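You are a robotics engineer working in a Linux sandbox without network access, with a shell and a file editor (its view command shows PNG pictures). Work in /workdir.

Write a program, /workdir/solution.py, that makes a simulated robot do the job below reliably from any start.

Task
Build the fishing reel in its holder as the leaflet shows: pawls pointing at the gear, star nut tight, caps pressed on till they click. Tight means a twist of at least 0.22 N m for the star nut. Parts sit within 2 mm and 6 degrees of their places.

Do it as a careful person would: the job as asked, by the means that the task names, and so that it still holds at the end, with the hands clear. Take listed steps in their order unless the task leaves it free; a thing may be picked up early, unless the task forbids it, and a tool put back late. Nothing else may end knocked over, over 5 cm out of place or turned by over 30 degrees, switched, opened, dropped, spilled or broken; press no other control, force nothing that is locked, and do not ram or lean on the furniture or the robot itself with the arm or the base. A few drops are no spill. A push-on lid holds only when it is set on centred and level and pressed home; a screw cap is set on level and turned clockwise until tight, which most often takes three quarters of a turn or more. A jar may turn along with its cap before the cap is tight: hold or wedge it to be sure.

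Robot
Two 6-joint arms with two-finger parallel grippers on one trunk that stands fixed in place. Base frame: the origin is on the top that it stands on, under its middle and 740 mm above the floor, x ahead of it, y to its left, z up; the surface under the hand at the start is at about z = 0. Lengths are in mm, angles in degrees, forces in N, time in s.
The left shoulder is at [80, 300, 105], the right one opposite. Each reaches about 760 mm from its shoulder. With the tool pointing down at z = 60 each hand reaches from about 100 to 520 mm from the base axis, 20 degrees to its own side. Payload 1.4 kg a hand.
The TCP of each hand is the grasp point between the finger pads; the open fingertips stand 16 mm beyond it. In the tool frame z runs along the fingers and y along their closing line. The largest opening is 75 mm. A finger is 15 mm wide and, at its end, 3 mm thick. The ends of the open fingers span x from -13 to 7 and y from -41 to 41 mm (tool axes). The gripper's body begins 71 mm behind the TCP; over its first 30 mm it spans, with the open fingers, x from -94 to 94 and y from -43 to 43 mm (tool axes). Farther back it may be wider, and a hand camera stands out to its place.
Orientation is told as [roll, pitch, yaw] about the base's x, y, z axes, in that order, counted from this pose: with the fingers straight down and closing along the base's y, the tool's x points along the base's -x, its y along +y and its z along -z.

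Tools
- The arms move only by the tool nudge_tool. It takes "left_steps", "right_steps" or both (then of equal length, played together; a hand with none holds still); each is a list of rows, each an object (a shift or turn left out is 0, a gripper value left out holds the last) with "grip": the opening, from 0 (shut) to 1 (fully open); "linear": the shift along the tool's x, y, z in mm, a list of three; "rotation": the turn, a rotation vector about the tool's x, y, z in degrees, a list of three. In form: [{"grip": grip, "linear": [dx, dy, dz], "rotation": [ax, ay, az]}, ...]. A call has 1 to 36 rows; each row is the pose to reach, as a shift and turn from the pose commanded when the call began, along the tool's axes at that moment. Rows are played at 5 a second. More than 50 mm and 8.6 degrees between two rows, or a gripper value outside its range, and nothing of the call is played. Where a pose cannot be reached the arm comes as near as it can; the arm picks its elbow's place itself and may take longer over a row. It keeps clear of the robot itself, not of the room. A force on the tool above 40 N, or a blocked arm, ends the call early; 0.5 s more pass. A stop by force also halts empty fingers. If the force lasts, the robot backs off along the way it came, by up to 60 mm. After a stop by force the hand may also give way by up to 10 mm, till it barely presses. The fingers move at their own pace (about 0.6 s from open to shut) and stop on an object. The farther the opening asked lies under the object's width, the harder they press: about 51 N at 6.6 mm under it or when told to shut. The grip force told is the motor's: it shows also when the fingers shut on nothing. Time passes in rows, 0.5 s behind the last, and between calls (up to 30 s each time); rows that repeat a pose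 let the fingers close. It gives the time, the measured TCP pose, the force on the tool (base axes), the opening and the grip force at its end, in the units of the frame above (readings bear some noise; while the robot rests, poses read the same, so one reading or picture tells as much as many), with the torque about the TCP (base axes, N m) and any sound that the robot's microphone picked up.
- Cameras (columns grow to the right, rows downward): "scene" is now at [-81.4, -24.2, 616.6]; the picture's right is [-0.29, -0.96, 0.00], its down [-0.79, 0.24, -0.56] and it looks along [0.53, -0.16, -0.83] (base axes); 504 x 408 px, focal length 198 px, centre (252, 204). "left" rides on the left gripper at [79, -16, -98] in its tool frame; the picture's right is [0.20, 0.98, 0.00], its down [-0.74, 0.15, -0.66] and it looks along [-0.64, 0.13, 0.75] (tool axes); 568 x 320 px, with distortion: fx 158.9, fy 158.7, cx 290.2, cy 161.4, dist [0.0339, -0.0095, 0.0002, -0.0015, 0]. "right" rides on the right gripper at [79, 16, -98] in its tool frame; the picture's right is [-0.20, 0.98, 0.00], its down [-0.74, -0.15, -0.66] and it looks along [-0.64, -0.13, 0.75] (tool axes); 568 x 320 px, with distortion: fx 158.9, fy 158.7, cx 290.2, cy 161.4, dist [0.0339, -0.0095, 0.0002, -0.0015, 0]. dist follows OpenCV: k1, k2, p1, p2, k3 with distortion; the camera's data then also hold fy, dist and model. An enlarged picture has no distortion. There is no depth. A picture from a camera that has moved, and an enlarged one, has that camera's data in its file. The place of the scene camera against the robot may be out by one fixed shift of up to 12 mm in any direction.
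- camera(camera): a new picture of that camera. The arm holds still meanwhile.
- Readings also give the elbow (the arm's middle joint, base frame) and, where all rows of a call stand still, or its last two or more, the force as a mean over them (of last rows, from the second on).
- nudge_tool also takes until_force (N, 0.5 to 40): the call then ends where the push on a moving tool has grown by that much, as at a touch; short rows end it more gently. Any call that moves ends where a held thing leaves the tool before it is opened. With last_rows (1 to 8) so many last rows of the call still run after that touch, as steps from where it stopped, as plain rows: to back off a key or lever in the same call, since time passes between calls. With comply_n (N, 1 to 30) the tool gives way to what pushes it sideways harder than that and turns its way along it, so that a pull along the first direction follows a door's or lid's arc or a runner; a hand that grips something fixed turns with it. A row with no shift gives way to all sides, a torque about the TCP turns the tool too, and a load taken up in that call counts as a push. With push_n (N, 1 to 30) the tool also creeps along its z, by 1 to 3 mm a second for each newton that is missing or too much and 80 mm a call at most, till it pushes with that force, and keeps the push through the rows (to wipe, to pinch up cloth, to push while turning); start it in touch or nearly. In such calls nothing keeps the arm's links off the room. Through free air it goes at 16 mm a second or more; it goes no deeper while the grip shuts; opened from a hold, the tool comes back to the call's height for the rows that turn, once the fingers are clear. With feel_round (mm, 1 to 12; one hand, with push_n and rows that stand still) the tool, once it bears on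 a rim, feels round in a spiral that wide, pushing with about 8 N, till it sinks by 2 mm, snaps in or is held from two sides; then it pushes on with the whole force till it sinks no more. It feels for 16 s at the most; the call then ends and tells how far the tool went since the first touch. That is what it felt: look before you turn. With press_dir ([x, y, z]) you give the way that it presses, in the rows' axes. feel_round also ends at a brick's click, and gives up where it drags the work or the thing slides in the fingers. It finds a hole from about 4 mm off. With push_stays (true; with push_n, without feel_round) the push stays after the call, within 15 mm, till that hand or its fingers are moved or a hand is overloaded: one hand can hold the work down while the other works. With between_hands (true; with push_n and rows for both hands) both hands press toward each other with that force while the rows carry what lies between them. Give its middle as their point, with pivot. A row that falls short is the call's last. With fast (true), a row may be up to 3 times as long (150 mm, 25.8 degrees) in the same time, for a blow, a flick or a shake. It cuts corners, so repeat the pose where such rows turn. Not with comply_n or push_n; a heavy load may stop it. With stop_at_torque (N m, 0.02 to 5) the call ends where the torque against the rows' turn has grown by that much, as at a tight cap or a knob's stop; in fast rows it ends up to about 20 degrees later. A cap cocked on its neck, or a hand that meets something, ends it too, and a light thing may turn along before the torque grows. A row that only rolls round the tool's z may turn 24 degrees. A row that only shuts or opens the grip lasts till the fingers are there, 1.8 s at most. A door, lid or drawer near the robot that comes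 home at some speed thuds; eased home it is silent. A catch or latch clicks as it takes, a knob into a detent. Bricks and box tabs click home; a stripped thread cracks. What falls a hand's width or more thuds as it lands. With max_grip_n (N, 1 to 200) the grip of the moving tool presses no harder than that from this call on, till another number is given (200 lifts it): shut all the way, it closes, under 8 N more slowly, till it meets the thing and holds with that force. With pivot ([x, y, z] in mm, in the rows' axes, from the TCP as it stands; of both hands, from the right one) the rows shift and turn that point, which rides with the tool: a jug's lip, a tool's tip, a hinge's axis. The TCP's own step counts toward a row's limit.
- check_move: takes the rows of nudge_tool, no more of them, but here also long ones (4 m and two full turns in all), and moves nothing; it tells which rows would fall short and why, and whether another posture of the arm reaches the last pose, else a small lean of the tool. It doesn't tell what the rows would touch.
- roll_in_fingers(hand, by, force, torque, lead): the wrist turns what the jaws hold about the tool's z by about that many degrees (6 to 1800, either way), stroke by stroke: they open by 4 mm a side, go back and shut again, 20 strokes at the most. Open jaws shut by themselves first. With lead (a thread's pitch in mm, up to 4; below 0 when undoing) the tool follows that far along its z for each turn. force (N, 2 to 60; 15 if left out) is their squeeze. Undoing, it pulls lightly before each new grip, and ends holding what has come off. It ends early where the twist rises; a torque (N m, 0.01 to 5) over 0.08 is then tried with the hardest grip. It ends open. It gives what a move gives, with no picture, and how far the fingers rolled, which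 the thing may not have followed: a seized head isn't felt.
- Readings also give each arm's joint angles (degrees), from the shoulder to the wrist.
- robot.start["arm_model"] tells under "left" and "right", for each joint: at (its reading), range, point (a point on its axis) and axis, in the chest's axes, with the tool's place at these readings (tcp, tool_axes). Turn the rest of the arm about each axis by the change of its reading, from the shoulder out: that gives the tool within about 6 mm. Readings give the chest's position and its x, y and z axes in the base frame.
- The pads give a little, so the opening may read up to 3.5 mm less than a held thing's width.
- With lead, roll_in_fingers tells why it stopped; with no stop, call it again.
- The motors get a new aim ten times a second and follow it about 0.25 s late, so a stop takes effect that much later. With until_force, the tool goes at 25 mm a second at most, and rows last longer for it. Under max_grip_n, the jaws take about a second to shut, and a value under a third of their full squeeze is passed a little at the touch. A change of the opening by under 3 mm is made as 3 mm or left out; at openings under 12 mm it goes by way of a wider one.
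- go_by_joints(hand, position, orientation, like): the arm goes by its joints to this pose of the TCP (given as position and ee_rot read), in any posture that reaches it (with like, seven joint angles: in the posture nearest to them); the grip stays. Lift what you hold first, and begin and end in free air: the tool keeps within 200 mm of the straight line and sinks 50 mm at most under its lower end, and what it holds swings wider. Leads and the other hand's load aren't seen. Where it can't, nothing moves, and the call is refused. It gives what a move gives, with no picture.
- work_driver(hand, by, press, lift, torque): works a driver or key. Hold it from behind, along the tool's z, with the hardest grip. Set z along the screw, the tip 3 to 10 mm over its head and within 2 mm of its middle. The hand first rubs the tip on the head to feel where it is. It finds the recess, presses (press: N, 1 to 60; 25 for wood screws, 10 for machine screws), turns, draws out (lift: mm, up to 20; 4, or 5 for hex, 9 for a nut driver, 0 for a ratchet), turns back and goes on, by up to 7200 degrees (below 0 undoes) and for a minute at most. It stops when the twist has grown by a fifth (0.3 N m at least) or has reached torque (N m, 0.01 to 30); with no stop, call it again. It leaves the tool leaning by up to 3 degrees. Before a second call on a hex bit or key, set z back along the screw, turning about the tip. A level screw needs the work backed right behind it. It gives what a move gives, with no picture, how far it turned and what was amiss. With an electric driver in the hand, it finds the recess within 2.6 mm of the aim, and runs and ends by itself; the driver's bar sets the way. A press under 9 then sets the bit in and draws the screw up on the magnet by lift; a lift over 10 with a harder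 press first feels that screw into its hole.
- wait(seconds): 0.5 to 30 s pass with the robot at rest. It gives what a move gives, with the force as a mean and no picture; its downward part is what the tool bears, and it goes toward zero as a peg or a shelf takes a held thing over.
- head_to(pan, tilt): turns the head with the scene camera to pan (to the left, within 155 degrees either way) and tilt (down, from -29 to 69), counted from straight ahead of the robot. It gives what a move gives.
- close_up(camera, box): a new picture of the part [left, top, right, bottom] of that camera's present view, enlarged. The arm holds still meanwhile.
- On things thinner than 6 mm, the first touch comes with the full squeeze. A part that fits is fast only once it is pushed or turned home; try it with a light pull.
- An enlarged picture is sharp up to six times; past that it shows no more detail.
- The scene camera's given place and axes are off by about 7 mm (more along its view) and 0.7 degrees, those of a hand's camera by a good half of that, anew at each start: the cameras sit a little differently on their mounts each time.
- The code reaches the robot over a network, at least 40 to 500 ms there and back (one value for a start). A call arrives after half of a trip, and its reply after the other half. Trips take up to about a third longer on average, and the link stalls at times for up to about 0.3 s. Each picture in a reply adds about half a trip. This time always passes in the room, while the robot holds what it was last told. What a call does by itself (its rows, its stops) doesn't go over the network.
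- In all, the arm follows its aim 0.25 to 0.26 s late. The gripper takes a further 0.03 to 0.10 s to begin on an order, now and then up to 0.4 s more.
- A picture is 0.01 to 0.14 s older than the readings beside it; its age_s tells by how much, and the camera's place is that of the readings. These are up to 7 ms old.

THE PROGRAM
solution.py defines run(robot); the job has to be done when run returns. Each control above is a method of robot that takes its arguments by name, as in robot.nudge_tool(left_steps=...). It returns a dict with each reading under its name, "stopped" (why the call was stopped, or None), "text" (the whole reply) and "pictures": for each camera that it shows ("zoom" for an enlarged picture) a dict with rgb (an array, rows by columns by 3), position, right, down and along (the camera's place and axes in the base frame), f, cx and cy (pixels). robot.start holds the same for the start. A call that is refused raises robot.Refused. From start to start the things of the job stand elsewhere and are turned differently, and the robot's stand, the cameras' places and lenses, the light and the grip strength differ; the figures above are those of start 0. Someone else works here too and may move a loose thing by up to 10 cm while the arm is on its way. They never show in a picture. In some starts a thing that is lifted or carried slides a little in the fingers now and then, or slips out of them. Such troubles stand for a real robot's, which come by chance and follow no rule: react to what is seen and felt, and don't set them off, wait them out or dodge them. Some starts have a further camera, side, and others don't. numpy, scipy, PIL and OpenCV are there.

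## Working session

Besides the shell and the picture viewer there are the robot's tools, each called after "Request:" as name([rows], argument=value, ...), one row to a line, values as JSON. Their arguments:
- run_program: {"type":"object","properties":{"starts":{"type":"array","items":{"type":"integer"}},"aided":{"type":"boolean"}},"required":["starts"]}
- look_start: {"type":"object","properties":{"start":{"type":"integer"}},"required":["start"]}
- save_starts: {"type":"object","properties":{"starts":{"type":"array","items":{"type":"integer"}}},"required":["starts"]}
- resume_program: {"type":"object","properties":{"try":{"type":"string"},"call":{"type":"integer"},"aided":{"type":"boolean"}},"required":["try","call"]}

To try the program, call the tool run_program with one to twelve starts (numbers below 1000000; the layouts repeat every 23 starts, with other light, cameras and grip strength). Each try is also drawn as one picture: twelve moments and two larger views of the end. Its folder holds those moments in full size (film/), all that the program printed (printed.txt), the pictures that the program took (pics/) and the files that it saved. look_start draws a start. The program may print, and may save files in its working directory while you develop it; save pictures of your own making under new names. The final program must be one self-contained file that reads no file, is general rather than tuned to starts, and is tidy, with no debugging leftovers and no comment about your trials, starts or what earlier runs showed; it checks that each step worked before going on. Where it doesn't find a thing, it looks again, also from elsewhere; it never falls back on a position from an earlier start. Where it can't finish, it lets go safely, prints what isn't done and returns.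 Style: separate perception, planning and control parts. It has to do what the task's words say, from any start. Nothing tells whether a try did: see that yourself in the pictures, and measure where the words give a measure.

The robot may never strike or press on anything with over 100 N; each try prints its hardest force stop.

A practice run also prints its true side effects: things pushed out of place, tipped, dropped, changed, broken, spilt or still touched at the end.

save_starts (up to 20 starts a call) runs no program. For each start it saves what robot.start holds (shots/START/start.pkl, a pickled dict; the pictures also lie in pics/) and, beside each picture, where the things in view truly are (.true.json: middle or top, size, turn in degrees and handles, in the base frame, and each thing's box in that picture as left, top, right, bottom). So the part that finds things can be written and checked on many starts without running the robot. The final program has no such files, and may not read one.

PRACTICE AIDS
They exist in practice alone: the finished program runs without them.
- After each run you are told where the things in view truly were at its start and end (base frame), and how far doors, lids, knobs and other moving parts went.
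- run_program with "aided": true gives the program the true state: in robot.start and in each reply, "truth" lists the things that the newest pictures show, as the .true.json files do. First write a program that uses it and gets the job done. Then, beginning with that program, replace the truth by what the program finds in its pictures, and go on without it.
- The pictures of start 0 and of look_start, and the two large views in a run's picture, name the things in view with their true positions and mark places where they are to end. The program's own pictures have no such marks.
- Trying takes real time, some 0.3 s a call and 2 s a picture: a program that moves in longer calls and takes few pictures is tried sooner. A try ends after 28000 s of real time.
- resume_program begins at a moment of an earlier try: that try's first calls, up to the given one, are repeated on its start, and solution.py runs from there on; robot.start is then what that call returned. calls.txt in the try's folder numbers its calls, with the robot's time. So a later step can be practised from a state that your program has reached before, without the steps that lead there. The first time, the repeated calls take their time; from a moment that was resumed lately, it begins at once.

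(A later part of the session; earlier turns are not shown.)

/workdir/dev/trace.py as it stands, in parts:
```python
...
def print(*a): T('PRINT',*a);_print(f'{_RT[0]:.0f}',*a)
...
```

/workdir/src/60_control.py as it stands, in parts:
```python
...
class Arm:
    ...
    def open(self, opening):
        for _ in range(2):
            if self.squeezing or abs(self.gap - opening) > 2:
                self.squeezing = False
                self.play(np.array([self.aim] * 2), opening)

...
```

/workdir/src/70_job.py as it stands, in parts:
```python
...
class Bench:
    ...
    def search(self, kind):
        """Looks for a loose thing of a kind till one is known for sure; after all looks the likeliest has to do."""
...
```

```bash
cd /workdir && F(){ awk -v a=$2 -v b=$3 '$1+0>=a && $1+0<=b' runs/$1/trace.txt | grep -v "TEXT stops" | tr -s ' ' | cut -c1-${4:-150}; }; F 050_start220 637 775 | grep -v "follow\|held\|plan " | head -70; sed -n 1,110p src/25_parts.py
```

```text
 637.7 slide [ 0. 0. 14.] miss [ 1.1 -0.9 2.2] 0.70 F [-0.5 1.1 -0.3] tip z 44.27
 637.7 MEASURE #167 pawl 0.62 108 [ 0.3 -0.2 0.6] 2.90 1.70 rival 0.35
 637.7 ==== FIT 2 pawl call 463 cpu 95
 637.7 MEASURE #171 pawl 0.83 100 [-0.5 0.3 -1.9] 2.30 0.60 rival 0.52
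 637.7 ==== FIT 5 spool call 466 cpu 97
 648.2 travel left [[332, 144, 135], [251, 191, 135], [198, 258, 134], [198, 258, 95]]
 658.6 round #174 ['holder 0.70 [354.6 170.9]', 'spool 0.68 [231.5 269.6]'] err [ 0.2 0.1 0.5 0.8 -1.6 2.4 2.3 4.5 1.7]
 661.1 PICK left spool [231.5 269.6 0. ] r 174 way 57 lean 10 spare 6.00
 661.1 travel left [[229, 268, 83]]
 668.0 slide [ 0.9 0.5 -8.1] miss [-0.1 -1.2 -0.6] 0.50 F [ 0. -0.8 0.6] tip z 57.06
 670.6 slide [ -0.2 0.7 -29.5] miss [-1.5 -1. 0.5] 0.50 F [0.5 0.6 0.8] tip z 28.20
 672.3 slide [ 1.4 0.9 -7. ] miss [-1.9 -1.4 3.6] 0.50 F [0.1 1.1 4.4] tip z 24.82
 672.3 felt 1.14
 673.5 TRUTH line spool (233.0, 266.0, 29.0) 137.00
 675.1 closed 35.40 59.00
 675.1 TRUTH line spool (234.0, 266.0, 42.0) 137.00
 676.7 slide [ 0. 0. 12.] miss [0.9 0. 1.3] 0.40 F [ 0.4 1.2 -2.5] load z 13.35
 676.7 travel left [[229, 267, 70], [261, 210, 172], [349, 171, 172]]
 676.7 TRUTH line spool (356.0, 168.0, 160.0) 65.00 tilt 1
 683.6 TRUTH line spool (356.0, 167.0, 151.0) 66.00
 686.6 slide [ 0.3 -1. -8.6] miss [ 0. -0.4 -0.5] 0.20 F [ 1.7 -1.1 -0.3] load z 122.54
 686.6 TRUTH line spool (357.0, 166.0, 145.0) 65.00 tilt 1
 689.2 slide [ 0.5 0.2 -4.2] miss [ 0.7 -0.2 -1.5] 0.10 F [ 1.2 -1.7 -1. ] load z 116.97
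 689.2 TRUTH line spool (357.0, 167.0, 147.0) 66.00 tilt 1
 691.9 slide [-0.5 0.9 0.9] miss [0.4 0. 1.3] 0.30 F [ 1.6 -0.7 -0.5] load z 119.31
 691.9 TRUTH line spool (355.0, 169.0, 147.0) 65.00
 693.1 slide [-0.3 -0.1 -1.3] miss [-1.6 0.8 0.3] 0.30 F [ 0.3 0.3 -0.6] load z 118.32
 693.1 TRUTH line spool (356.0, 168.0, 146.0) 65.00 tilt 1
 694.3 slide [ 1.5 -0.8 -0.3] miss [ 0.1 0.3 -0.2] 0.20 F [-1.6 1.1 -2.9] load z 117.81
 694.3 TRUTH line spool (357.0, 167.0, 136.0) 66.00
 696.1 slide [-0.1 -0.3 -8.8] miss [-0. -1.1 -0.5] 0.20 F [ 2.6 -1.3 -0.1] load z 108.51
 696.1 TRUTH line spool (357.0, 167.0, 133.0) 66.00 tilt 1
 697.8 slide [-0. 1.1 -4.5] miss [ 0.2 -0.5 0.9] 0.20 F [ 3. -1.2 -0.9] load z 104.90
 697.8 TRUTH line spool (357.0, 168.0, 126.0) 66.00 tilt 1
 699.4 slide [-0.2 0.5 -9. ] miss [0.7 0.6 2.4] 0.20 F [ 1.3 -1.1 -0.8] load z 98.29
 699.4 TRUTH line spool (357.0, 168.0, 118.0) 66.00 tilt 1
 701.0 slide [-0.6 -0.6 -9. ] miss [ 0.2 -1. 0.6] 0.20 F [ 1.4 -0.2 -0.8] load z 89.89
 701.0 TRUTH line spool (357.0, 168.0, 111.0) 66.00 tilt 1
 702.6 slide [-0.2 0.9 -9. ] miss [0.2 0.4 2.1] 0.40 F [ 1.8 -1.5 -0.2] load z 82.98
 702.6 TRUTH line spool (356.0, 168.0, 103.0) 66.00 tilt 1
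 704.2 slide [-0.1 -0.5 -9. ] miss [-1.2 -1.5 0.6] 0.20 F [ 0.6 -0.1 -0.5] load z 74.60
 704.2 TRUTH line spool (357.0, 168.0, 95.0) 65.00 tilt 1
 705.8 slide [ 1.1 1.5 -9. ] miss [-0.1 -0.3 1.1] 0.10 F [-0.3 -0.4 -1. ] load z 66.70
 705.8 TRUTH line spool (356.0, 168.0, 85.0) 66.00 tilt 1
 707.4 slide [ 0.1 0.3 -9. ] miss [-0.3 0.1 -0.7] 0.10 F [-0.7 -0.7 -0.7] load z 57.01
 707.4 TRUTH line spool (357.0, 167.0, 76.0) 65.00 tilt 1
 709.0 slide [ 0.2 -0.1 -9. ] miss [-0.1 -0.5 0. ] 0.20 F [-0.6 -0.7 -0.9] load z 48.02
 709.0 TRUTH ratchet gear (356.0, 168.0, 30.0) 67.00
 709.0 TRUTH line spool (357.0, 167.0, 68.0) 65.00
 710.6 slide [ 0.1 0.4 -9. ] miss [-0. -0.3 1.1] 0.30 F [-0.8 -0.5 -0.9] load z 40.13
 710.6 TRUTH ratchet gear (357.0, 168.0, 30.0) 67.00
 710.6 TRUTH line spool (356.0, 168.0, 65.0) 66.00
 711.8 slide [-0.1 0.3 -4.1] miss [-0.3 -0.3 1.6] 0.20 F [ 1.9 -1.4 -0.8] load z 37.63
 711.8 TRUTH line spool (357.0, 168.0, 65.0) 66.00 tilt 1
 713.0 TRUTH line spool (357.0, 167.0, 65.0) 66.00
 716.4 slide [ 0. 0. 59.5] miss [-0.4 0.3 -0.8] 0.00 F [-1.5 0.4 -2.2] tip z 120.06
 716.4 MEASURE #193 spool 0.70 410 [0.3 0.2 1.1] -0.20 0.40 rival 0.31
 716.4 ==== FIT 6 bearing call 528 cpu 102
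 720.9 travel left [[261, 211, 139], [260, 404, 81]]
 725.3 round #194 ['bearing 0.77 [287.7 424.7]'] err [ 0.2 -0. 0.4 0.9 -1.5 2.5 2. 5. 1.7]
 725.3 travel left [[256, 407, 79]]
 728.6 round #196 ['bearing 0.77 [288. 424.2]'] err [ 0.2 -0. 0.4 0.9 -1.5 2.5 1.9 5. 1.7]
 730.7 PICK left bearing [288. 424.2 0. ] r 259 way -13 lean 10 spare 6.00
 730.7 travel left [[285, 423, 34]]
 734.9 slide [ 1. -1.8 -3.5] miss [-0.6 0.9 -1.9] 0.60 F [0.7 1.3 0.3] tip z 10.14
 736.8 slide [ 0.5 -1.1 -5.2] miss [0.9 0.7 0.9] 0.20 F [0.4 0.3 1.5] tip z 5.68
 738.6 slide [-0.8 -0.6 -8.2] miss [0.7 0.3 3.9] 0.20 F [-0.6 0.5 6.3] tip z 1.39
 738.6 felt 1.39
 739.8 slide [-1.4 -0.6 0.6] miss [-0.4 -0.5 -0.2] 0.30 F [ 1. 2.1 -0.2] tip z 0.55
 739.8 TRUTH ball bearing (292.0, 416.0, 4.0) 133.00

# ======================================================================================================
# The things of the job, and the hand
# ======================================================================================================

SPINDLE_TOP = 98.0
PAWL_PIN, PAWL_PIN_TOP = 35.0, 16.7
GUARD_PINS, GUARD_PIN_TOP = -68.2, 19.7
HANDLE_PIN, HANDLE_PIN_TOP = 41.2, 57.0
HOLDER_TOP = 18.0
REST_TOP = 15.0
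FINGERTIP = 16.0
LEAFLET_TOP = 57.0


def pin(radius, chamfer, z0, z1, at):
    return Lathe([(radius, z0), (radius, z1 - chamfer), (radius - chamfer, z1)],
                 rings=[(radius - chamfer, z1, 1.5), (radius, z1 - chamfer, 0.4)], at=at, weight=1.8)


def bush(radius, height, bevel, bore, mouth, foot=1.0, printed=()):
    """A plain ring with a bevelled rim and a countersunk bore; foot tells how well its lower edge shows."""
    wall = [(radius, 0), (radius, height - bevel), (radius - bevel, height)]
    hole = [(bore, 0), (bore, height - mouth + bore), (mouth, height)]
    rings = [(radius, 0, foot)] + [(r, z, 1.0) for r, z in wall[1:] + hole[1:]] + [(r, height, 1.5) for r in printed]
    return Shape([Lathe(wall, hole, rings)])


def guide_block(axes, inner, outer, sides, top_inner):
    def level(start, z):
        return [axes @ [r, w, z] for r, w in ((start, sides[0]), (outer, sides[0]), (outer, sides[1]), (start, sides[1]))]
    return [Block(level(inner, HOLDER_TOP), level(inner, 24), show="sides bottom"),
            Block(level(inner, 24), level(top_inner, 30), show="top sides")]


def holder_shape():
    solids = [Block.box(-80, 80, -85, 95, 0, HOLDER_TOP)]
    solids += [Block.box(80 * s, 100 * s, -7, 17, 0, 4, weight=0.3) for s in (-1, 1)]
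    for direction in (35, 145, 215, 325):
        solids += guide_block(rot_z(direction), 61.3, 72, (-8, 8), 65)
    for sign in (-1, 1):
        solids += guide_block(np.diag([sign, 1, 1]), 8.7, 20, (65.5, 76.2), 12)
    return Shape(solids)


def plate_shape():
    dish = Lathe([(60, 0), (60, 15.2)], [(56.65, 5.5), (56.65, 15.2)],
                 [(60, 0, 1), (60, 15.2, 1), (56.65, 15.2, 0.6), (56.65, 5.5, 0.3)])
    spindle = Lathe([(6, 5.5), (6, 72.7), (5, 72.7), (5, 97), (4, SPINDLE_TOP)], weight=1.5,
                    rings=[(9.05, 6.8, 1), (5, 72.7, 0.7), (5, 97, 0.5), (4, SPINDLE_TOP, 1.5)])
    pins = [pin(3.0, 1.0, 5.5, PAWL_PIN_TOP, (s * PAWL_PIN, 0)) for s in (-1, 1)]
    pins += [pin(3.45, 1.35, 4.6, GUARD_PIN_TOP, (s * 18, GUARD_PINS)) for s in (-1, 1)]
    lug, stem = Block.box(-25.7, 25.7, -76.9, -54, 0, 4.6), Block.box(-7, 7, 58, 81, 0, 12.2)
    return Shape([dish, spindle, lug, stem, Bar(-34, 34, 81, 84.6, 0, 15, 1.6, 0.7)] + pins)


def spool_shape():
    body = Lathe([(54, 0), (54, 3), (46, 3), (46, 20.5), (54, 20.5), (54, 23.65), (17.9, 23.65), (17.9, 36)],
                 [(6.4, 0), (6.4, 27.7), (12.5, 27.7), (12.5, 34.8), (13.7, 36)],
                 [(54, 0, 1), (54, 23.65, 1), (17.9, 23.65, 0.5), (17.6, 36, 1.5), (13.7, 36, 1.5),
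                  (12.5, 27.7, 0.7), (6.4, 27.7, 1)])
    pins = [pin(3.95, 1.3, 23.65, HANDLE_PIN_TOP, (s * HANDLE_PIN, 0)) for s in (-1, 1)]
    dots = [Lathe([], at=38.24 * heading(a), rings=[(4.85, 23.65, 0.7)]) for a in (45, 90, 135, 225, 270, 315)]
    return Shape([body] + pins + dots, Shape(pins + dots))


def guard_shape():
    legs = [Lathe([(7, 0), (7, 15.6), (4.45, 20.5), (4.45, 32.4)], [(4.8, 0), (3.7, 1.1), (3.7, 15)],
                  [(7, 0, 0.5), (7, 15.6, 1), (3.7, 1.1, 1.5)], (s * 18, 0)) for s in (-1, 1)]
    return Shape([Bar(-22.8, 22.8, -5.9, 5.9, 32.3, 41, 1.65, 1.5)] + legs)


def pawl_shape():
    def teardrop(radius, z):
        start = math.degrees(math.acos(radius / 15.2))
        return [(15.2, 0, z)] + [radius * heading(a) + z * UP for a in np.linspace(start, 360 - start, 15)]
    return Shape([Block(teardrop(7.3, 0), teardrop(7.3, 9), show="top"), Lines(teardrop(7.5, 0), True, 0.4),
                  Lathe([], rings=[(3.83, 9, 1), (3.27, 8.4, 0.6)])])


def gear_shape():
    teeth = np.array([(16.85 if k % 2 else 19.25) * heading(11.25 * k) for k in range(32)])
    return Shape([Lines(teeth + 8.3 * UP, True), Lines(teeth, True, 0.6),
                  Lathe([(16.85, 0), (16.85, 8.3)], [(6.2, 0), (6.2, 8.3)], weight=0),
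                  Lathe([(10, 8.3), (10, 9)], [(6.2, 8.3), (6.5, 9)], [(6.5, 9, 1.5), (6.15, 8.5, 1), (10, 9, 0.2)])])


def nut_shape():
    arm = np.array([(9, -4.4, 0), (20.3, -2.35, 0), (22, 0, 0), (20.3, 2.35, 0), (9, 4.4, 0)])
    hub = Lathe([(10.7, 0), (10.7, 11)], [(5.5, 0), (5.5, 11)], [(5.5, 11, 2), (10.7, 11, 0.4), (10.7, 0, 0.5)])
    return Shape([hub] + [Block.prism((arm @ rot_z(60 * k).T)[:, :2], 1.5, 10.5, show="top bottom") for k in range(6)])


def washer_shape(z=0.0):
    rings = [(17, z + 3, 1), (17, z, 0.5), (6.6, z + 3, 1.5), (6.6, z, 0.7)]
    return Shape([Lathe([(17, z), (17, z + 3)], [(6.6, z), (6.6, z + 3)], rings)])


def cap_shape(radius, bore):
    rings = [(radius, 0, 1), (bore + 1.1, 0, 0.7), (bore, 1.1, 1.5)]
    return Shape([Lathe([(radius, 0), (radius, 13)], [(bore + 1.1, 0), (bore, 1.1), (bore, 8)], rings, rounded=radius / 2)])


def rest_shape():
    return Shape([Block.box(-30, 30, -25, 25, 0, 5), Block.box(-6.8, 6.8, -25, 25, 5, REST_TOP)])


def finger_solids(gap):
    """Both fingers in the tool's frame: wedges with a flat side toward the camera."""
    levels = [(FINGERTIP, -6.2, 6.4, 2.5), (-12.2, -26.2, 7.2, 7.05), (-25, -38, 7.35, 12.3), (-37, -58, 7.5, 17.2),
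```

```bash
cd /workdir && F(){ awk -v a=$2 -v b=$3 '$1+0>=a && $1+0<=b' runs/$1/trace.txt | grep -v "TEXT stops" | tr -s ' ' | cut -c1-${4:-150}; }; F 050_start220 612 650 | grep -v "follow\|held\|plan " ; echo ...; F 050_start220 740 828 | grep -v "follow\|held\|plan " | head -50; grep -n "^SEATS" -A22 src/55_planning.py
```

```text
 612.5 slide [ 1. 1.3 81. ] miss [1.7 1.1 0.1] 0.20 F [-1.8 0.1 -0.7] tip z 124.08
 612.5 MEASURE #156 bearing 0.74 283 [ 0. 0.4 -0.5] 0.00 0.40 rival 0.44
 612.5 ==== FIT 1 pawl call 445 cpu 90
 612.5 MEASURE #160 pawl 0.76 84 [-0.3 -0.1 -0.2] -1.60 1.40 rival 0.26
 612.5 TURN -3.07
 619.6 travel left [[261, 211, 140], [251, 190, 69], [329, 145, 70], [329, 145, 58]]
 630.2 slide [-3.1 -1.5 -6.5] miss [0.4 0. 1.1] 0.10 F [0.4 0. 1.2] tip z 37.44
 631.8 slide [-0.4 0. -9.1] miss [-0.3 0. -0.2] 0.10 F [0.7 0.2 0.9] tip z 28.06
 631.8 TRUTH check pawl (334.0, 145.0, 29.0) 42.00
 633.5 closed 13.50 59.50
 633.5 TRUTH check pawl (334.0, 145.0, 29.0) 45.00
 634.7 slide [-0. -0. 0.] miss [ 0.7 -0.3 0.1] 0.10 F [-2.6 1.4 -0.2] tip z 28.00
 637.7 slide [ 0. 0. 14.] miss [ 1.1 -0.9 2.2] 0.70 F [-0.5 1.1 -0.3] tip z 44.27
 637.7 MEASURE #167 pawl 0.62 108 [ 0.3 -0.2 0.6] 2.90 1.70 rival 0.35
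 637.7 ==== FIT 2 pawl call 463 cpu 95
 637.7 MEASURE #171 pawl 0.83 100 [-0.5 0.3 -1.9] 2.30 0.60 rival 0.52
 637.7 ==== FIT 5 spool call 466 cpu 97
 648.2 travel left [[332, 144, 135], [251, 191, 135], [198, 258, 134], [198, 258, 95]]
...
 741.4 closed 22.70 59.10
 741.4 TRUTH ball bearing (293.0, 416.0, 17.0) 133.00
 743.0 slide [ 0. 0. 12.] miss [1.1 0.9 1.4] 0.30 F [-0.2 0.2 -1.5] load z 13.36
 743.0 travel left [[261, 212, 149], [351, 172, 149]]
 743.0 TRUTH ball bearing (358.0, 168.0, 135.0) 89.00
 749.1 TRUTH ball bearing (358.0, 167.0, 126.0) 89.00 tilt 1
 752.1 slide [-0.8 -1.2 -8.5] miss [-0. -1. -0.9] 0.50 F [-0.8 -0.3 0.9] load z 122.12
 752.1 TRUTH ball bearing (356.0, 167.0, 120.0) 89.00 tilt 1
 754.7 slide [-0.1 0.5 -3.8] miss [-0.2 0.6 -1.2] 0.30 F [ 1.5 -0.6 0.7] load z 117.32
 754.7 TRUTH ball bearing (358.0, 166.0, 121.0) 89.00
 757.2 slide [1.4 0.5 0.9] miss [0.4 0.1 0. ] 0.20 F [-1.2 0.5 -1.6] load z 118.03
 757.2 TRUTH ball bearing (358.0, 167.0, 121.0) 88.00
 758.5 slide [-0.4 -0.1 -0. ] miss [0.3 0.1 0.1] 0.20 F [-1. 0.2 -1.5] load z 118.13
 758.5 TRUTH ball bearing (357.0, 167.0, 111.0) 88.00 tilt 1
 760.5 slide [-0.2 -0.1 -9.1] miss [-0.7 0.3 -1.3] 0.30 F [0.7 0.3 0.7] load z 107.65
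 760.5 TRUTH ball bearing (357.0, 167.0, 107.0) 89.00 tilt 1
 762.1 slide [ 0.6 -0.2 -3.7] miss [-0.8 -0.2 0.2] 0.20 F [ 1.4 -1.1 1.7] load z 104.24
 762.1 TRUTH ball bearing (358.0, 167.0, 99.0) 88.00 tilt 1
 763.7 slide [ 0.7 0.2 -9. ] miss [0. 0.2 0.8] 0.10 F [ 1.7 -1.5 1. ] load z 96.04
 763.7 TRUTH ball bearing (357.0, 167.0, 92.0) 88.00 tilt 1
 765.3 slide [-0. -0.2 -9. ] miss [-0.7 0.7 1.9] 0.10 F [ 0.9 -1.9 3.5] load z 88.93
 765.3 TRUTH ball bearing (357.0, 167.0, 92.0) 88.00
 767.0 slide [ 0.7 -0.7 -9. ] miss [-1.1 -0.6 8.1] 0.20 F [ 0.8 -0.1 9.4] load z 88.04
 768.7 slide [ 1.1 0.6 -6. ] miss [-0.5 0.7 6.1] 0.10 F [ 0.3 -1. 7.9] load z 88.13
 768.7 TRUTH ratchet gear (357.0, 167.0, 30.0) 67.00
 768.7 TRUTH line spool (356.0, 167.0, 65.0) 66.00
 768.7 TRUTH ball bearing (356.0, 167.0, 38.0) -144.00
 770.5 slide [ 0.5 -0.7 -6. ] miss [-1.2 -0.8 5.6] 0.40 F [-1.2 0.1 11.2] load z 87.72 push 5.10
 772.3 slide [ 1.3 0.7 -6. ] miss [-1.1 0.6 5.4] 0.50 F [ 0.6 -0.8 14.9] load z 87.11 push 9.67
 774.1 slide [ 1.2 -0.7 -6. ] miss [-1.1 0.6 5.1] 0.60 F [-2.5 -0.3 19.1] load z 86.21 push 14.06
 774.1 TRUTH check pawl (333.0, 145.0, 29.0) 58.00
 774.1 TRUTH check pawl (378.0, 189.0, 29.0) -137.00
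 774.1 TRUTH ratchet gear (357.0, 167.0, 30.0) 66.00
 774.1 TRUTH ball bearing (356.0, 167.0, 75.0) 87.00 tilt 2
 774.1 TRUTH line spool (357.0, 167.0, 65.0) 88.00
 775.9 slide [ 1.2 -0.7 -6. ] miss [-3.5 -0.4 -9.5] 0.90 F [ 0.2 -0.4 16.5] load z 70.68 push 18.15
 775.9 TRUTH ball bearing (356.0, 167.0, 75.0) 87.00 tilt 1
 777.8 slide [ 3.3 0.5 -6. ] miss [-2.8 0.7 5.2] 0.30 F [-0.3 -0.6 21.9] load z 69.93 push 18.15
 777.8 TRUTH line spool (357.0, 167.0, 65.0) 88.00 tilt 1
 779.5 slide [ 2.9 -0.8 -6. ] miss [-4.7 1.7 2.3] 0.50 F [-0.6 -0.8 26.5] load z 66.17 push 22.35
 780.8 TRUTH line spool (356.0, 167.0, 65.0) 87.00
 784.2 slide [ 0. 0. 47.] miss [-0.3 0.1 0.6] 0.30 F [-1.3 0.7 -0.2] tip z 121.25
 784.2 MEASURE #215 bearing 0.76 321 [-0.6 0. 7.7] 0.00 0.60 rival 0.35
 784.2 PRESS
 787.6 travel left [[354, 171, 140]]
 792.0 slide [ 1. -0.9 -5.1] miss [-1.2 0.5 -1.1] 0.10 F [0.7 0.2 1.2] tip z 118.92
 793.2 slide [ 1.2 -0.5 1.1] miss [-2.4 1.1 -0.5] 0.30 F [-1.4 1. -1.4] tip z 119.48
 794.5 slide [ 2.3 -1.1 0.5] miss [-1.2 0.7 0. ] 0.10 F [-1. 1.1 -1.3] tip z 120.05
 795.7 slide [ 1.2 -0.7 -0.1] miss [0.8 0. 0.8] 0.40 F [-2.3 0.7 -1.7] tip z 120.80
 797.3 slide [-0.7 -0.1 -9. ] miss [-0. -0.3 1.1] 0.10 F [ 0.6 -0.1 0.4] tip z 112.96
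72:SEATS = [
73-    Seat(PLATE, HOLDER, 0, 0, HOLDER_TOP, 30),
74-    Seat(PAWL, PLATE, PAWL_PIN, 0, 5.8, PAWL_PIN_TOP, 180, drop=2),
75-    Seat(PAWL, PLATE, -PAWL_PIN, 0, 5.8, PAWL_PIN_TOP, drop=2),
76-    Seat(GEAR, PLATE, 0, 0, 7.0, SPINDLE_TOP, drop=24),
77-    Seat(BEARING, PLATE, 0, 0, 16.0, SPINDLE_TOP, drop=12, firm=True),
78-    Seat(SPOOL, PLATE, 0, 0, 18.0, SPINDLE_TOP, 20),
79-    Seat(BEARING, PLATE, 0, 0, 46.0, SPINDLE_TOP, drop=12, firm=True),
80-    Seat(WASHER, PLATE, 0, 0, 54.0, SPINDLE_TOP, drop=7),
81-    Seat(PRESSURE_PLATE, PLATE, 0, 0, 57.0, SPINDLE_TOP, drop=3),
82-    Seat(SLEEVE, PLATE, 0, 0, 65.0, SPINDLE_TOP, drop=3),
83-    Seat(NUT, PLATE, 0, 0, 77.0, SPINDLE_TOP),
84-    Seat(SPINDLE_CAP, PLATE, 0, 0, 90.3, SPINDLE_TOP, firm=True),
85-    Seat(HANDLE, SPOOL, HANDLE_PIN, 0, 23.65, HANDLE_PIN_TOP, drop=3),
86-    Seat(HANDLE, SPOOL, -HANDLE_PIN, 0, 23.65, HANDLE_PIN_TOP, drop=3),
87-    Seat(HANDLE_CAP, SPOOL, HANDLE_PIN, 0, 49.0, HANDLE_PIN_TOP, firm=True),
88-    Seat(HANDLE_CAP, SPOOL, -HANDLE_PIN, 0, 49.0, HANDLE_PIN_TOP, firm=True),
89-    Seat(GUARD, PLATE, 0, GUARD_PINS, 5.8, GUARD_PIN_TOP),
90-]
91-STEPS = SEATS[:5] + SEATS[1:3] + SEATS[5:]  # the pawls are checked once more before the spool hides them
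92-CLICKING = (SPINDLE_CAP, HANDLE_CAP)
93-
94-
```

```bash
cd /workdir && sed -n '/def slide/,$p' src/60_control.py; python3 - <<'E'
import glob,re
n=0
for d in sorted(glob.glob('runs/04[4-69]_*')+glob.glob('runs/050_*')):
    try: L=open(d+'/trace.txt').read().split('\n')
    except: continue
    fit=None;cur=[]
    def flush():
        if cur: print(d[5:],fit,' '.join(cur))
    for l in L:
        l=re.sub(r'\s+',' ',l)
        if '==== FIT' in l: flush();cur=[];fit=int(l.split('FIT')[1].split()[0]);n+= fit in range(3,10)
        m=re.search(r'load z ([\d.]+) push ([\d.]+)',l)
        if m and fit in range(3,10) and (float(m[1])>{8:84,9:88}.get(fit,82) or cur and len(cur)<8 and not cur[-1].endswith('|')):
            cur.append(f'{float(m[1]):.0f}/{float(m[2]):.0f}'+('|' if float(m[1])<82 else ''))
    flush()
print(n)
E
```

```text
    def slide(self, tool, pace=8.0, opening=None, free=True, push=0.0):
        """Takes the tool straight to a pose, by so many mm a row."""
        start = self.tool
        count = max(1, math.ceil(max(norm(tool.p - start.p) / pace, start.turn_to(tool) / 5)))
        shares_of_way = list(np.linspace(0, 1, count + 1)[1:-1]) + [1 - 0.3 / count] * (count > 1) + [1.0]
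        return self.follow([self.posture.nearest_joints(start.toward(tool, share))[0] for share in shares_of_way],
                           opening, free and pace <= 10, push)

    def swing(self, tool, about, angle, push=0.0, **options):
        """Turns the tool from a pose about an upright axis."""
        angles = np.linspace(0, angle, 1 + math.ceil(abs(angle) / 7.5))[1:]
        path = [self.posture.nearest_joints(tool.turned(rot_z(a), about))[0] for a in angles]
        return not path or self.follow(path, push=push, **options)

    @property
    def twist(self):
        """The torque against a clockwise turn."""
        return float(self.reply[self.side + "_ft_torque"][2])

    def settle(self, tool, point=(0, 0, FINGERTIP), within=0.45, tries=4):
        """Goes to a pose again and again, till a point of the tool lies right above or at its place; tells if it got near."""
        for attempt in range(tries + 2):
            miss = tool(point) - self.tool(point)
            near = norm(miss[:2]) < within + 2.5
            if near and (attempt >= tries or norm(miss[:2]) < within and abs(miss[2]) < max(within, 1.2)
                         and self.tool.turn_to(tool) < max(within, 0.8)):
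                return True
            if attempt == tries:
                self.lose_aim()
            self.slide(tool)
        return norm(flat(tool(point) - self.tool(point))) < within + 2.5

    def lower(self, tool, step=9.0):
        """Sinks to a pose by short steps; tells whether nothing held the hand or its load up."""
        for _ in range(30):
            height = max(self.tool.p[2] - tool.p[2] - step, 0.0)
            self.slide(tool.raised(height), 5.0, free=False)
            if self.tool.p[2] - tool.p[2] - height > (3.5 if height == 0 else 0.6 * step):
                return False
            if height == 0:
                return True
        return False

    def touch_down(self, tool, beyond=8.0):
        """Sinks through a pose till the hand or its load is held up; tells whether it was."""
        for depth in np.arange(2.5, beyond + 0.1, 2.0):
            if not self.slide(tool.raised(-depth), 4.0, free=False):
                break
            if self.tool.p[2] - (tool.p[2] - depth) > 1.7:
                return True
        return False

    def press(self, tool, firmest, beyond=3.0):
        """Goes down the line through a pose, pushing the harder the less it sinks, till it sinks no more or it clicks."""
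        push, clicks = 0.0, self.clicks
        for _ in range(40):
            before = self.tool.p[2]
            if not self.slide(tool.raised(before - 6 - tool.p[2]), 3.0, free=False, push=push) or self.clicks > clicks:
                return
            sunk, off = before - self.tool.p[2], self.tool.p - tool.p
            if sunk < 0.4 and push >= firmest or off[2] < -beyond or norm(off[:2]) > 7:
                return
            push = min(push + max(5 - sunk, 0.0), firmest)

    def relax(self):
        """Aims the joints at where they are."""
        self.push = 0.0
        self.play(self.in_steps(list(np.linspace(self.aim, self.posture.read + self.trail.mean(0), 3)[1:])))

    def open(self, opening):
        for _ in range(2):
            if self.squeezing or abs(self.gap - opening) > 2:
                self.squeezing = False
                self.play(np.array([self.aim] * 2), opening)

    def close(self, hold):
        """Shuts the fingers for a hold, and gives them time if they are slow; tells whether they stop at its width."""
        self.squeezing = True
        self.play(np.array([self.aim] * 3), 0.0, max_grip_n=hold.force)
        for _ in range(3):
            if self.gap > hold.width + 0.8:
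                self.note(self.robot.wait(seconds=0.7))
        return -4.5 < self.gap - hold.width < 0.8

    def lose_aim(self):
        self.aim, self.aim_known, self.push = self.posture.read.copy(), False, 0.0

    def find_aim(self, joints=None):
        """After a stop the aim is not known exactly; an absolute move to where the hand is, or near by, sets it anew."""
        if not self.aim_known:
            joints = self.aim if joints is None else joints
            aim = self.linkage.tool(joints)
            axes = aim.R @ TOOL_DOWN
            angles = [bearing_of((axes[2, 2], axes[2, 1])), -math.degrees(math.asin(axes[2, 0])), bearing_of(axes[:, 0])]
            with contextlib.suppress(self.robot.Refused):
                self.note(self.robot.go_by_joints(hand=self.side, position=aim.p.tolist(), orientation=angles,
                                                  like=list(self.reply[self.side + "_joint angles"])))
                self.aim, self.aim_known = joints, True
046_start161 4 85/5 83/9 78/12|
046_start161 6 88/5 88/10 76/14|
046_start163 4 87/5 84/10 81/12|
046_start163 6 86/5 85/7 83/11 77/14|
046_start165 4 86/5 86/8 82/12 74/14|
046_start165 6 87/5 86/8 84/12 76/15|
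046_start166 4 86/5 83/10 78/12|
046_start166 6 85/5 84/9 77/12|
046_start170 4 85/5 82/9 79/11|
046_start170 6 86/5 83/8 80/10|
046_start171 4 85/5 82/9 78/11|
046_start171 6 86/5 84/9 79/13|
046_start174 4 86/5 84/7 83/11 76/14|
046_start174 6 88/5 88/9 87/14 72/18|
046_start176 4 87/5 83/9 81/10|
046_start176 6 86/5 84/8 79/10|
046_start177 4 86/5 84/10 80/12|
046_start177 6 86/5 83/10 79/12|
046_start183 4 86/5 84/10 80/13|
046_start183 6 89/5 88/10 79/14|
046_start191 4 84/5 82/9|
046_start191 6 84/5 82/8|
049_start207 4 87/5 85/9 82/12|
049_start207 6 85/5 83/10 77/13|
049_start208 4 86/5 84/7 79/11|
049_start208 6 88/5 88/9 87/14 74/18|
049_start210 4 86/5 84/7 80/10|
049_start210 6 88/5 87/10 81/14|
049_start212 4 85/5 83/9 76/13|
049_start212 6 87/5 84/10 77/13|
049_start213 4 86/5 85/9 80/12|
049_start213 6 86/5 86/10 84/14 82/18|
049_start215 4 86/5 83/10 79/12|
049_start215 6 88/5 87/10 78/14|
049_start216 4 84/5 82/9|
049_start216 6 86/5 84/7 83/11 76/14|
049_start218 4 85/5 82/9|
049_start218 6 86/5 82/10 78/11|
049_start219 4 89/5 86/10 83/12 77/14|
049_start219 6 87/5 85/10 80/13|
049_start221 4 84/5 81/9|
049_start221 6 85/5 82/10 75/12|
049_start223 4 86/5 84/9 76/12|
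049_start223 6 88/5 85/9 83/11 77/14|
049_start228 4 87/5 84/8 81/10|
049_start228 6 87/5 84/10 79/12|
050_start211 4 88/5 88/10 87/15 70/19|
050_start211 6 88/5 84/9 82/11|
050_start217 4 87/5 84/10 79/12|
050_start217 6 86/5 82/10 78/11|
050_start220 4 85/5 82/8 78/10|
050_start220 6 88/5 87/10 86/14 71/18|
050_start222 4 83/5 82/8|
050_start222 6 84/5 82/9|
050_start224 4 86/5 83/10 77/12|
050_start224 6 85/5 80/9|
050_start225 4 84/5 82/9|
050_start225 6 84/5 81/9|
050_start226 4 86/5 85/7 82/11 76/14|
050_start226 6 86/5 84/7 81/11|
050_start227 4 86/5 84/8 80/10|
050_start227 6 86/5 84/9 79/12|
050_start229 4 86/5 84/9 74/13|
050_start229 6 86/5 86/7 78/12|
050_start230 4 88/5 87/10 87/14 68/19|
050_start230 6 88/5 88/10 87/14 72/19|
231
```

```bash
cd /workdir && sed -n '/def outline/,/^$/p;/^def refine/,/^def slide_search/p;/^def locate/,/^$/p;/^def sight_errors/,/^$/p;/^def hidden_share/,/^$/p' src/30_vision.py src/40_finding.py | head -150; grep -n "def painted_share" -A16 src/40_finding.py; grep -h "ok ASTRAY" runs/04[4-69]_*/trace.txt runs/050_*/trace.txt | grep -v "holder\|back plate\|spool" | tr -s ' ' | cut -c1-100 | awk '{$1="";$2="";$3="";print}' | head -50
```

```text
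def hidden_share(shape, pose, eye, others):
    """The share of a thing's edges that other things hide from an eye."""
    points = pose(shape.edges(pose.inverse()(eye), 6.0)[0])
    hidden = np.zeros(len(points), bool)
    for other, place in others:
        hidden |= other.hides(place.inverse()(points), place.inverse()(eye))
    return float(hidden.mean())

    def outline(self, shape, pose, spacing=5.0, others=()):
        """The edges of a shape that this view shows: points, pixels, normals in the picture, weights."""
        scale = self.scale(pose.p + pose.axis * shape.height / 2)
        eye = pose.inverse()(self.pose.p)
        points, tangents, weights = shape.edges(eye, spacing / scale)
        placed = pose(points)
        keep = np.flatnonzero(self.contains(self.project(placed), 3))
        keep = keep[~shape.hides(points[keep], eye)]
        for other, other_pose in list(others) + self.blockers:
            back = other_pose.inverse()
            keep = keep[~other.hides(back(placed[keep]), back(self.pose.p))]
        placed = placed[keep]
        pixels = self.project(placed)
        along = (self.project(placed + 0.05 * tangents[keep] @ pose.R.T) - pixels) / (0.05 * scale)
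        seen_length = np.minimum(np.linalg.norm(along, axis=1), 1.0)
        return placed, pixels, unit(along)[:, ::-1] * [1, -1], weights[keep] * seen_length

def sight_errors(view, shape, pose, others):
    """How far a shape's small errors may mislead a fit: most along the line of sight, and the more the less shows of it.

def refine(views, shape, pose, expected, doubt, others=(), widths=(3.0, 1.6, 1.0), spacing=5.0):
    """Moves a pose till the shape's outline lies on the edges in the views."""
    score, total, information = 0.0, 0.0, doubt.information
    for width in widths:
        pivot = pose(doubt.about)
        rows, offsets, clear, weights = [], [], [], []
        for view in views:
            points, pixels, normals, weight = view.outline(shape, pose, spacing, others)
            if len(points) < 4 or not weight.any():
                continue
            shift = np.stack([((view.project(points + 0.01 * e) - pixels) * normals).sum(1) / 0.01
                              for e in np.eye(3)], 1)
            rows.append(np.hstack([shift, np.radians(np.cross(points - pivot, shift))]))
            found = view.edge_peaks(pixels, normals, math.ceil(2.5 * width + 1))
            offsets.append(found[0])
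            clear.append(found[1])
            weights.append(weight)
        if not rows:
            return Fit(pose, 0.0, 0.0, doubt.information)
        rows, offsets, clear, weights = map(np.concatenate, (rows, offsets, clear, weights))
        off = np.concatenate([pivot - expected(doubt.about), rotation_vector(pose.R @ expected.R.T)])
        trust = min(1.0, 25.0 / weights.sum()) / (0.5 * width) ** 2
        step = np.zeros(6)
        for _ in range(8):
            miss, suits = match_edges(offsets, clear, rows @ step, width)
            weighted = rows.T * (weights * suits * trust)
            information = weighted @ rows + doubt.information
            step += np.linalg.solve(information, weighted @ miss - doubt.information @ (off + step))
        total = float(weights.sum())
        score = float(weights @ match_edges(offsets, clear, rows @ step, width)[1]) / total
        pose = pose.turned(rotation(step[3:]), pivot).shifted(step[:3])
    return Fit(pose, score, total, information)


def slide_search(view, shape, poses, reach, others=(), keep=3, slack=2.0, in_plane=True):
def locate(view, shape, poses, reach, doubt, others=(), expected=None, finest=3.0, any_turn=False, in_plane=True):
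    """The best fit of a shape near some poses: first on a coarse copy of the view, then on finer ones."""
    corners = np.concatenate([pose(shape.corners) for pose in poses[::1 + len(poses) // 6]])
    scale = min(1.6, 50 / shape.radius) * (2 if reach < 8 or not in_plane and shape.radius > 30 else 1)
    coarse, fine = (view.around(corners, reach + 4, k) for k in (scale, min(finest, 45 * finest / shape.radius)))
    keep = 12 if not in_plane else 3 if len(poses) > 1 or expected is not None else 1
    tries = slide_search(coarse, shape, poses, reach, others, keep, 1.0 if shape.radius < 30 else 2.0, in_plane)
    fits = [refine([coarse], shape, pose, expected or pose, doubt, others, (2.5, 1.5, 1.0), 3.0) for pose in tries]
    if not fits:
        return Fit(poses[0], 0.0, 0.0)
    best = max(fits, key=lambda fit: fit.score * math.sqrt(fit.count)).pose
    turn = Pose(R=rot_z(best_turn(coarse, shape, best, others) if any_turn and shape.marks else 0))
    best, expected = best @ turn, (expected or best) @ turn
    if fine.f > 3 * coarse.f:
        best = refine([fine.shrunk(math.sqrt(coarse.f / fine.f))], shape, best, expected, doubt, others, (2.5, 1.5), 3.0).pose
    return refine([fine], shape, best, expected, doubt, others, (2.0, 1.4, 1.0), 3.0)

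48:def painted_share(view, kind, pose):
49-    """How well the colours fit that a view shows where a thing would be."""
50-    part = view.around(pose(kind.shape.corners), 50, 2.0)
51-    colours = sort_colours(part)[silhouette(part, kind.shape, pose) > 0]
52-    colours = colours[(colours != TABLE) & (colours != UNSEEN)]
53-    return float(PAINTS[kind.paint][colours].mean()) if len(colours) else 0.0
54-
55-
56-def silhouette(view, shape, pose, margin=0.0, gap=0.0, mask=None):
57-    """The pixels that a shape covers, with a margin in pixels and a gap in mm around it."""
58-    mask = np.zeros(view.filled.shape, np.uint8) if mask is None else mask
59-    for piece in shape.pieces:
60-        points = pose(piece)
61-        points = points[(points - view.pose.p) @ view.pose.axis > 10]
62-        if len(points) > 2:
63-            hull = cv2.convexHull(np.round(np.clip(view.project(points), -20000, 20000)).astype(np.int32))
64-            cv2.fillConvexPoly(mask, hull, 1)
   gear ok ASTRAY 0.40 299 tool [ 1.1 -5.3 -1.4] [-0.1 -0.5 -0.3] thing [0.1 0.4] 0.
   tipped line guard 92 ok ASTRAY 0.50 290 tool [0.7 0.8 0.4] [-0.1 -0.2 -0. ] thing
   gear ok ASTRAY 0.47 288 tool [ 3.2 -0.3 2.2] [ 0.2 -0.2 -0.1] thing [-13.4 -1. ]
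   gear ok ASTRAY 0.63 365 tool [ 4.7 -0.3 6.4] [-0.1 -0.6 0. ] thing [-17.2 1.1] -0
   bearing ok ASTRAY 0.73 359 tool [ 3.9 18.1 -19.2] [-0.1 1.1 0.8] thing [-1.2 -1.5
   bearing ok ASTRAY 0.73 434 tool [ 0.6 -7.7 9.6] [ 0.2 -0.7 -0.4] thing [0.2 0.6]
   pressure plate ok ASTRAY 0.61 31 tool [17.6 16.9 10.4] [ 1.5 -2.3 0.2] thing [-3.
   pawl ok ASTRAY 0.49 80 tool [ -2.9 0.3 -25.2] [-0.6 1.6 0. ] thing [-0.2 -0.4] 0.3
   pawl ok ASTRAY 0.45 127 tool [ 4.1 5. -7.1] [-0.2 -0.4 0.1] thing [-0.1 -0.1] 1.20
```

```bash
cd /workdir && F(){ awk -v a=$2 -v b=$3 '$1+0>=a && $1+0<=b' runs/$1/trace.txt | grep -v "TEXT stops" | tr -s ' ' | cut -c1-${4:-140}; }; F 050_start224 2445 2452 | grep -v "plan\|slide"; echo; F 050_start224 2590 2635 | grep -v "plan \|back plate" | head -60;  grep -l "pawl ok ASTRAY 0.49" runs/0[45]*/trace.txt
```

```text
2445.4 follow #835 handle ok 0.63 145 tool [0. 0.6 1.4] [ 0.1 -0. 0.1] thing [ 0.1 -0.8] 0.00
2445.4 round #836 ['handle 0.61 [ 689.5 -315.2]', 'line guard 0.37 [ 607.7 -258.9]'] err [-0.9 0.4 -1.9 -0. 1.2 -4.6 -2.2 1.2 -3.1]
2447.3 PICK right handle [ 689.5 -315.2 0. ] r 629 way 1 lean 44 spare 6.00
2447.3 travel right [[681, -315, 50]]
2450.1 follow #837 handle FAIL 0.71 288 tool [0. 0. 0.] [0. 0. 0.] thing [0. 0.] 0.00
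2450.1 follow #838 handle FAIL ASTRAY 0.71 288 tool [0. 0. 0.] [0. 0. 0.] thing [0. 0.] 0.00
2450.1 follow #839 handle FAIL 0.71 288 tool [0. 0. 0.] [0. 0. 0.] thing [0. 0.] 0.00
2450.1 PRINT Once more: the handle isn't where it was

2592.5 follow #881 holder ok 0.74 141 tool [-2.7 -2. -0.1] [-0.7 0.5 0.2] thing [0.5 0.4] -1.10
2592.5 follow #882 handle ok 0.64 168 tool [ 1.3 1.1 -0.4] [-0. -0.2 0.3] thing [-0.9 -3.2] -0.00
2592.5 round #883 ['holder 0.61 [ 401.4 -208.4]', 'handle 0.54 [ 431.3 -367. ]'] err [-1. 0.3 -1.7 0.8 0.5 -4.7 -3.9 7.1 -0.5]
2594.4 travel right [[465, -373, 67]]
2597.5 LIE #884 handle -> handle 0.64 [ 430.5 -365.9 3. ] 1 slant 17
2599.6 PICK right handle [ 430.5 -365.9 0. ] r 376 way 41 lean 10 spare 6.00
2599.6 travel right [[428, -367, 51]]
2602.9 follow #885 handle ok 0.62 338 tool [-0.7 -0. -1. ] [ 0.2 -0.2 -0. ] thing [2.4 0.7] -0.00
2604.1 slide [ 2.1 0.9 -5.4] miss [-1.5 -0.2 1.2] 0.40 F [-0.3 0.1 0.9] tip z 30.16
2604.1 follow #886 handle ok 0.63 342 tool [ 0.1 0.2 -0.1] [ 0.1 -0.3 0. ] thing [ 0.1 -0.1] -0.00
2606.0 slide [ 1.5 -0.1 -17.1] miss [0.9 0.3 0.7] 0.20 F [-0.2 0.6 0.4] tip z 13.72
2607.0 slide [-1. -0.3 -4.7] miss [ 2.1 -0.2 2.9] 0.40 F [0.1 0.1 0.7] tip z 11.80
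2608.0 slide [-2. 0.2 -2.9] miss [ 1.5 -0.9 0.8] 0.30 F [0.2 0.1 0.1] tip z 9.78
2609.4 closed 17.00 54.20
2609.4 TRUTH reel handle (434.0, -365.0, 22.0) 156.00
2610.8 slide [ 0. 0. 12.] miss [ 0.5 -0.2 -1.7] 0.30 F [ 0.3 -1. -1.7] load z 10.33
2610.8 held #887 handle 0.64 gap 17.00 d [ 0.5 -0.1 -0.2] [-0.4 1.5 -0.1] wide 0.64
2610.8 travel right [[277, -265, 157], [438, -240, 157]]
2610.8 TRUTH reel handle (440.0, -239.0, 143.0) 98.00 tilt 1
2616.6 held #888 handle 0.69 gap 17.00 d [-0.1 0. 0. ] [ 0. -0.2 -0. ] wide 0.70
2616.6 follow #889 holder ok 0.76 161 tool [1.5 1.7 0.8] [ 0.3 -0.9 -0.5] thing [-0. -0.] 0.10
2616.6 follow #890 spool FAIL 0.11 332 tool [0. 0. 0.] [0. 0. 0.] thing [0. 0.] 0.00
2616.6 follow #891 spool FAIL 0.03 58 tool [0. 0. 0.] [0. 0. 0.] thing [0. 0.] 0.00
2616.6 TRUTH reel handle (440.0, -240.0, 135.0) 98.00
2618.3 slide [-1.8 -1.4 -7.4] miss [ 2.1 -0.3 -0.3] 0.20 F [0. 0.4 0.2] load z 123.68
2618.3 TRUTH reel handle (437.0, -240.0, 115.0) 98.00
2619.7 slide [ -2. 0.3 -18.7] miss [-0.4 0.6 -0.9] 0.40 F [2.6 0.5 1.2] load z 104.12
2619.7 held #892 handle 0.67 gap 16.80 d [-0. -0. 0.] [ 0. -0. -0.] wide 0.67
2619.7 follow #893 holder ok 0.78 225 tool [-0.8 -0.4 -0.3] [ 0.1 -0. 0. ] thing [0. 0.] 0.00
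2619.7 follow #894 spool FAIL 0.11 370 tool [0. 0. 0.] [0. 0. 0.] thing [0. 0.] 0.00
2619.7 follow #895 spool FAIL 0.21 302 tool [0. 0. 0.] [0. 0. 0.] thing [0. 0.] 0.00
2619.7 TRUTH reel handle (437.0, -240.0, 111.0) 98.00 tilt 1
2621.5 slide [ 1.1 -0.2 -3.9] miss [-0.9 -0.3 -0.1] 0.40 F [2.8 0.3 0.5] load z 99.87
2621.5 held #896 handle 0.67 gap 16.80 d [-0. -0. 0.] [ 0. -0. -0.] wide 0.68
2621.5 follow #897 holder ok 0.79 217 tool [-0.4 0.2 -0.2] [ 0. -0. 0.] thing [ 0.1 -0.1] -0.10
2621.5 follow #898 spool FAIL 0.12 359 tool [0. 0. 0.] [0. 0. 0.] thing [0. 0.] 0.00
2621.5 follow #899 spool FAIL 0.16 240 tool [0. 0. 0.] [0. 0. 0.] thing [0. 0.] 0.00
2621.5 TRUTH reel handle (438.0, -241.0, 107.0) 98.00
2623.3 slide [ 1.2 0.1 -4.2] miss [-1. 0.5 -0.4] 0.30 F [ 5.7 -0.2 2.3] load z 95.12
2623.3 TRUTH reel handle (437.0, -241.0, 106.0) 98.00
2623.3 held #900 handle 0.66 gap 16.80 d [-0. 0. 0.] [ 0. -0. -0.] wide 0.66
2623.3 follow #901 holder ok 0.75 227 tool [-0.2 -0.9 -0.2] [-0.1 -0. 0. ] thing [0. 0.3] 0.20
2623.3 follow #902 spool FAIL 0.10 343 tool [0. 0. 0.] [0. 0. 0.] thing [0. 0.] 0.00
2623.3 follow #903 spool FAIL 0.19 238 tool [0. 0. 0.] [0. 0. 0.] thing [0. 0.] 0.00
2623.3 TRUTH reel handle (438.0, -241.0, 106.0) 98.00
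2625.2 slide [1. 0.4 0.1] miss [-0.8 -0.8 -0.8] 0.30 F [2.1 0.8 1. ] load z 94.16
2626.1 slide [0.8 0.8 0.8] miss [-0.8 -0.7 -0.9] 0.20 F [-0.2 -0.7 0.4] load z 94.06
2627.1 slide [0.8 0.7 0.9] miss [-0.8 -0.3 -0.9] 0.20 F [-1.2 -0.3 0.7] load z 94.06
2628.1 slide [0.8 0.3 0.9] miss [-0.7 -0.4 -0.7] 0.20 F [-1.3 -0.7 0. ] load z 94.26
2628.1 TRUTH reel handle (439.0, -241.0, 106.0) 98.00 tilt 1
2629.7 slide [ 0.7 0.4 -8.3] miss [ 0.3 -0.1 7.8] 0.80 F [1.6 0.9 3.6] load z 93.80
2629.7 TRUTH reel handle (437.0, -241.0, 111.0) 98.00
2630.7 slide [-1. 0.8 4.5] miss [-0.7 -0.3 0.8] 0.10 F [-3.3 0.1 -0.7] load z 97.79
2630.7 held #904 handle 0.67 gap 16.80 d [-0.2 -0. -0. ] [ 0. -0. 0.] wide 0.67
2630.7 follow #905 holder ok 0.79 214 tool [ 0.3 -0.2 0.1] [-0. -0.1 0. ] thing [-0. 0.] -0.00
2630.7 follow #906 spool FAIL 0.10 359 tool [0. 0. 0.] [0. 0. 0.] thing [0. 0.] 0.00
2630.7 follow #907 spool FAIL 0.16 245 tool [0. 0. 0.] [0. 0. 0.] thing [0. 0.] 0.00
2630.7 TRUTH reel handle (438.0, -240.0, 109.0) 98.00
2632.5 slide [ 0.2 0.6 -2.4] miss [ 0.4 -0.6 0.5] 0.30 F [ 0.8 -0.3 0.2] load z 96.04
2632.5 held #908 handle 0.67 gap 16.80 d [-0. 0. -0.] [-0. 0. -0.] wide 0.67
runs/050_start226/trace.txt
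```

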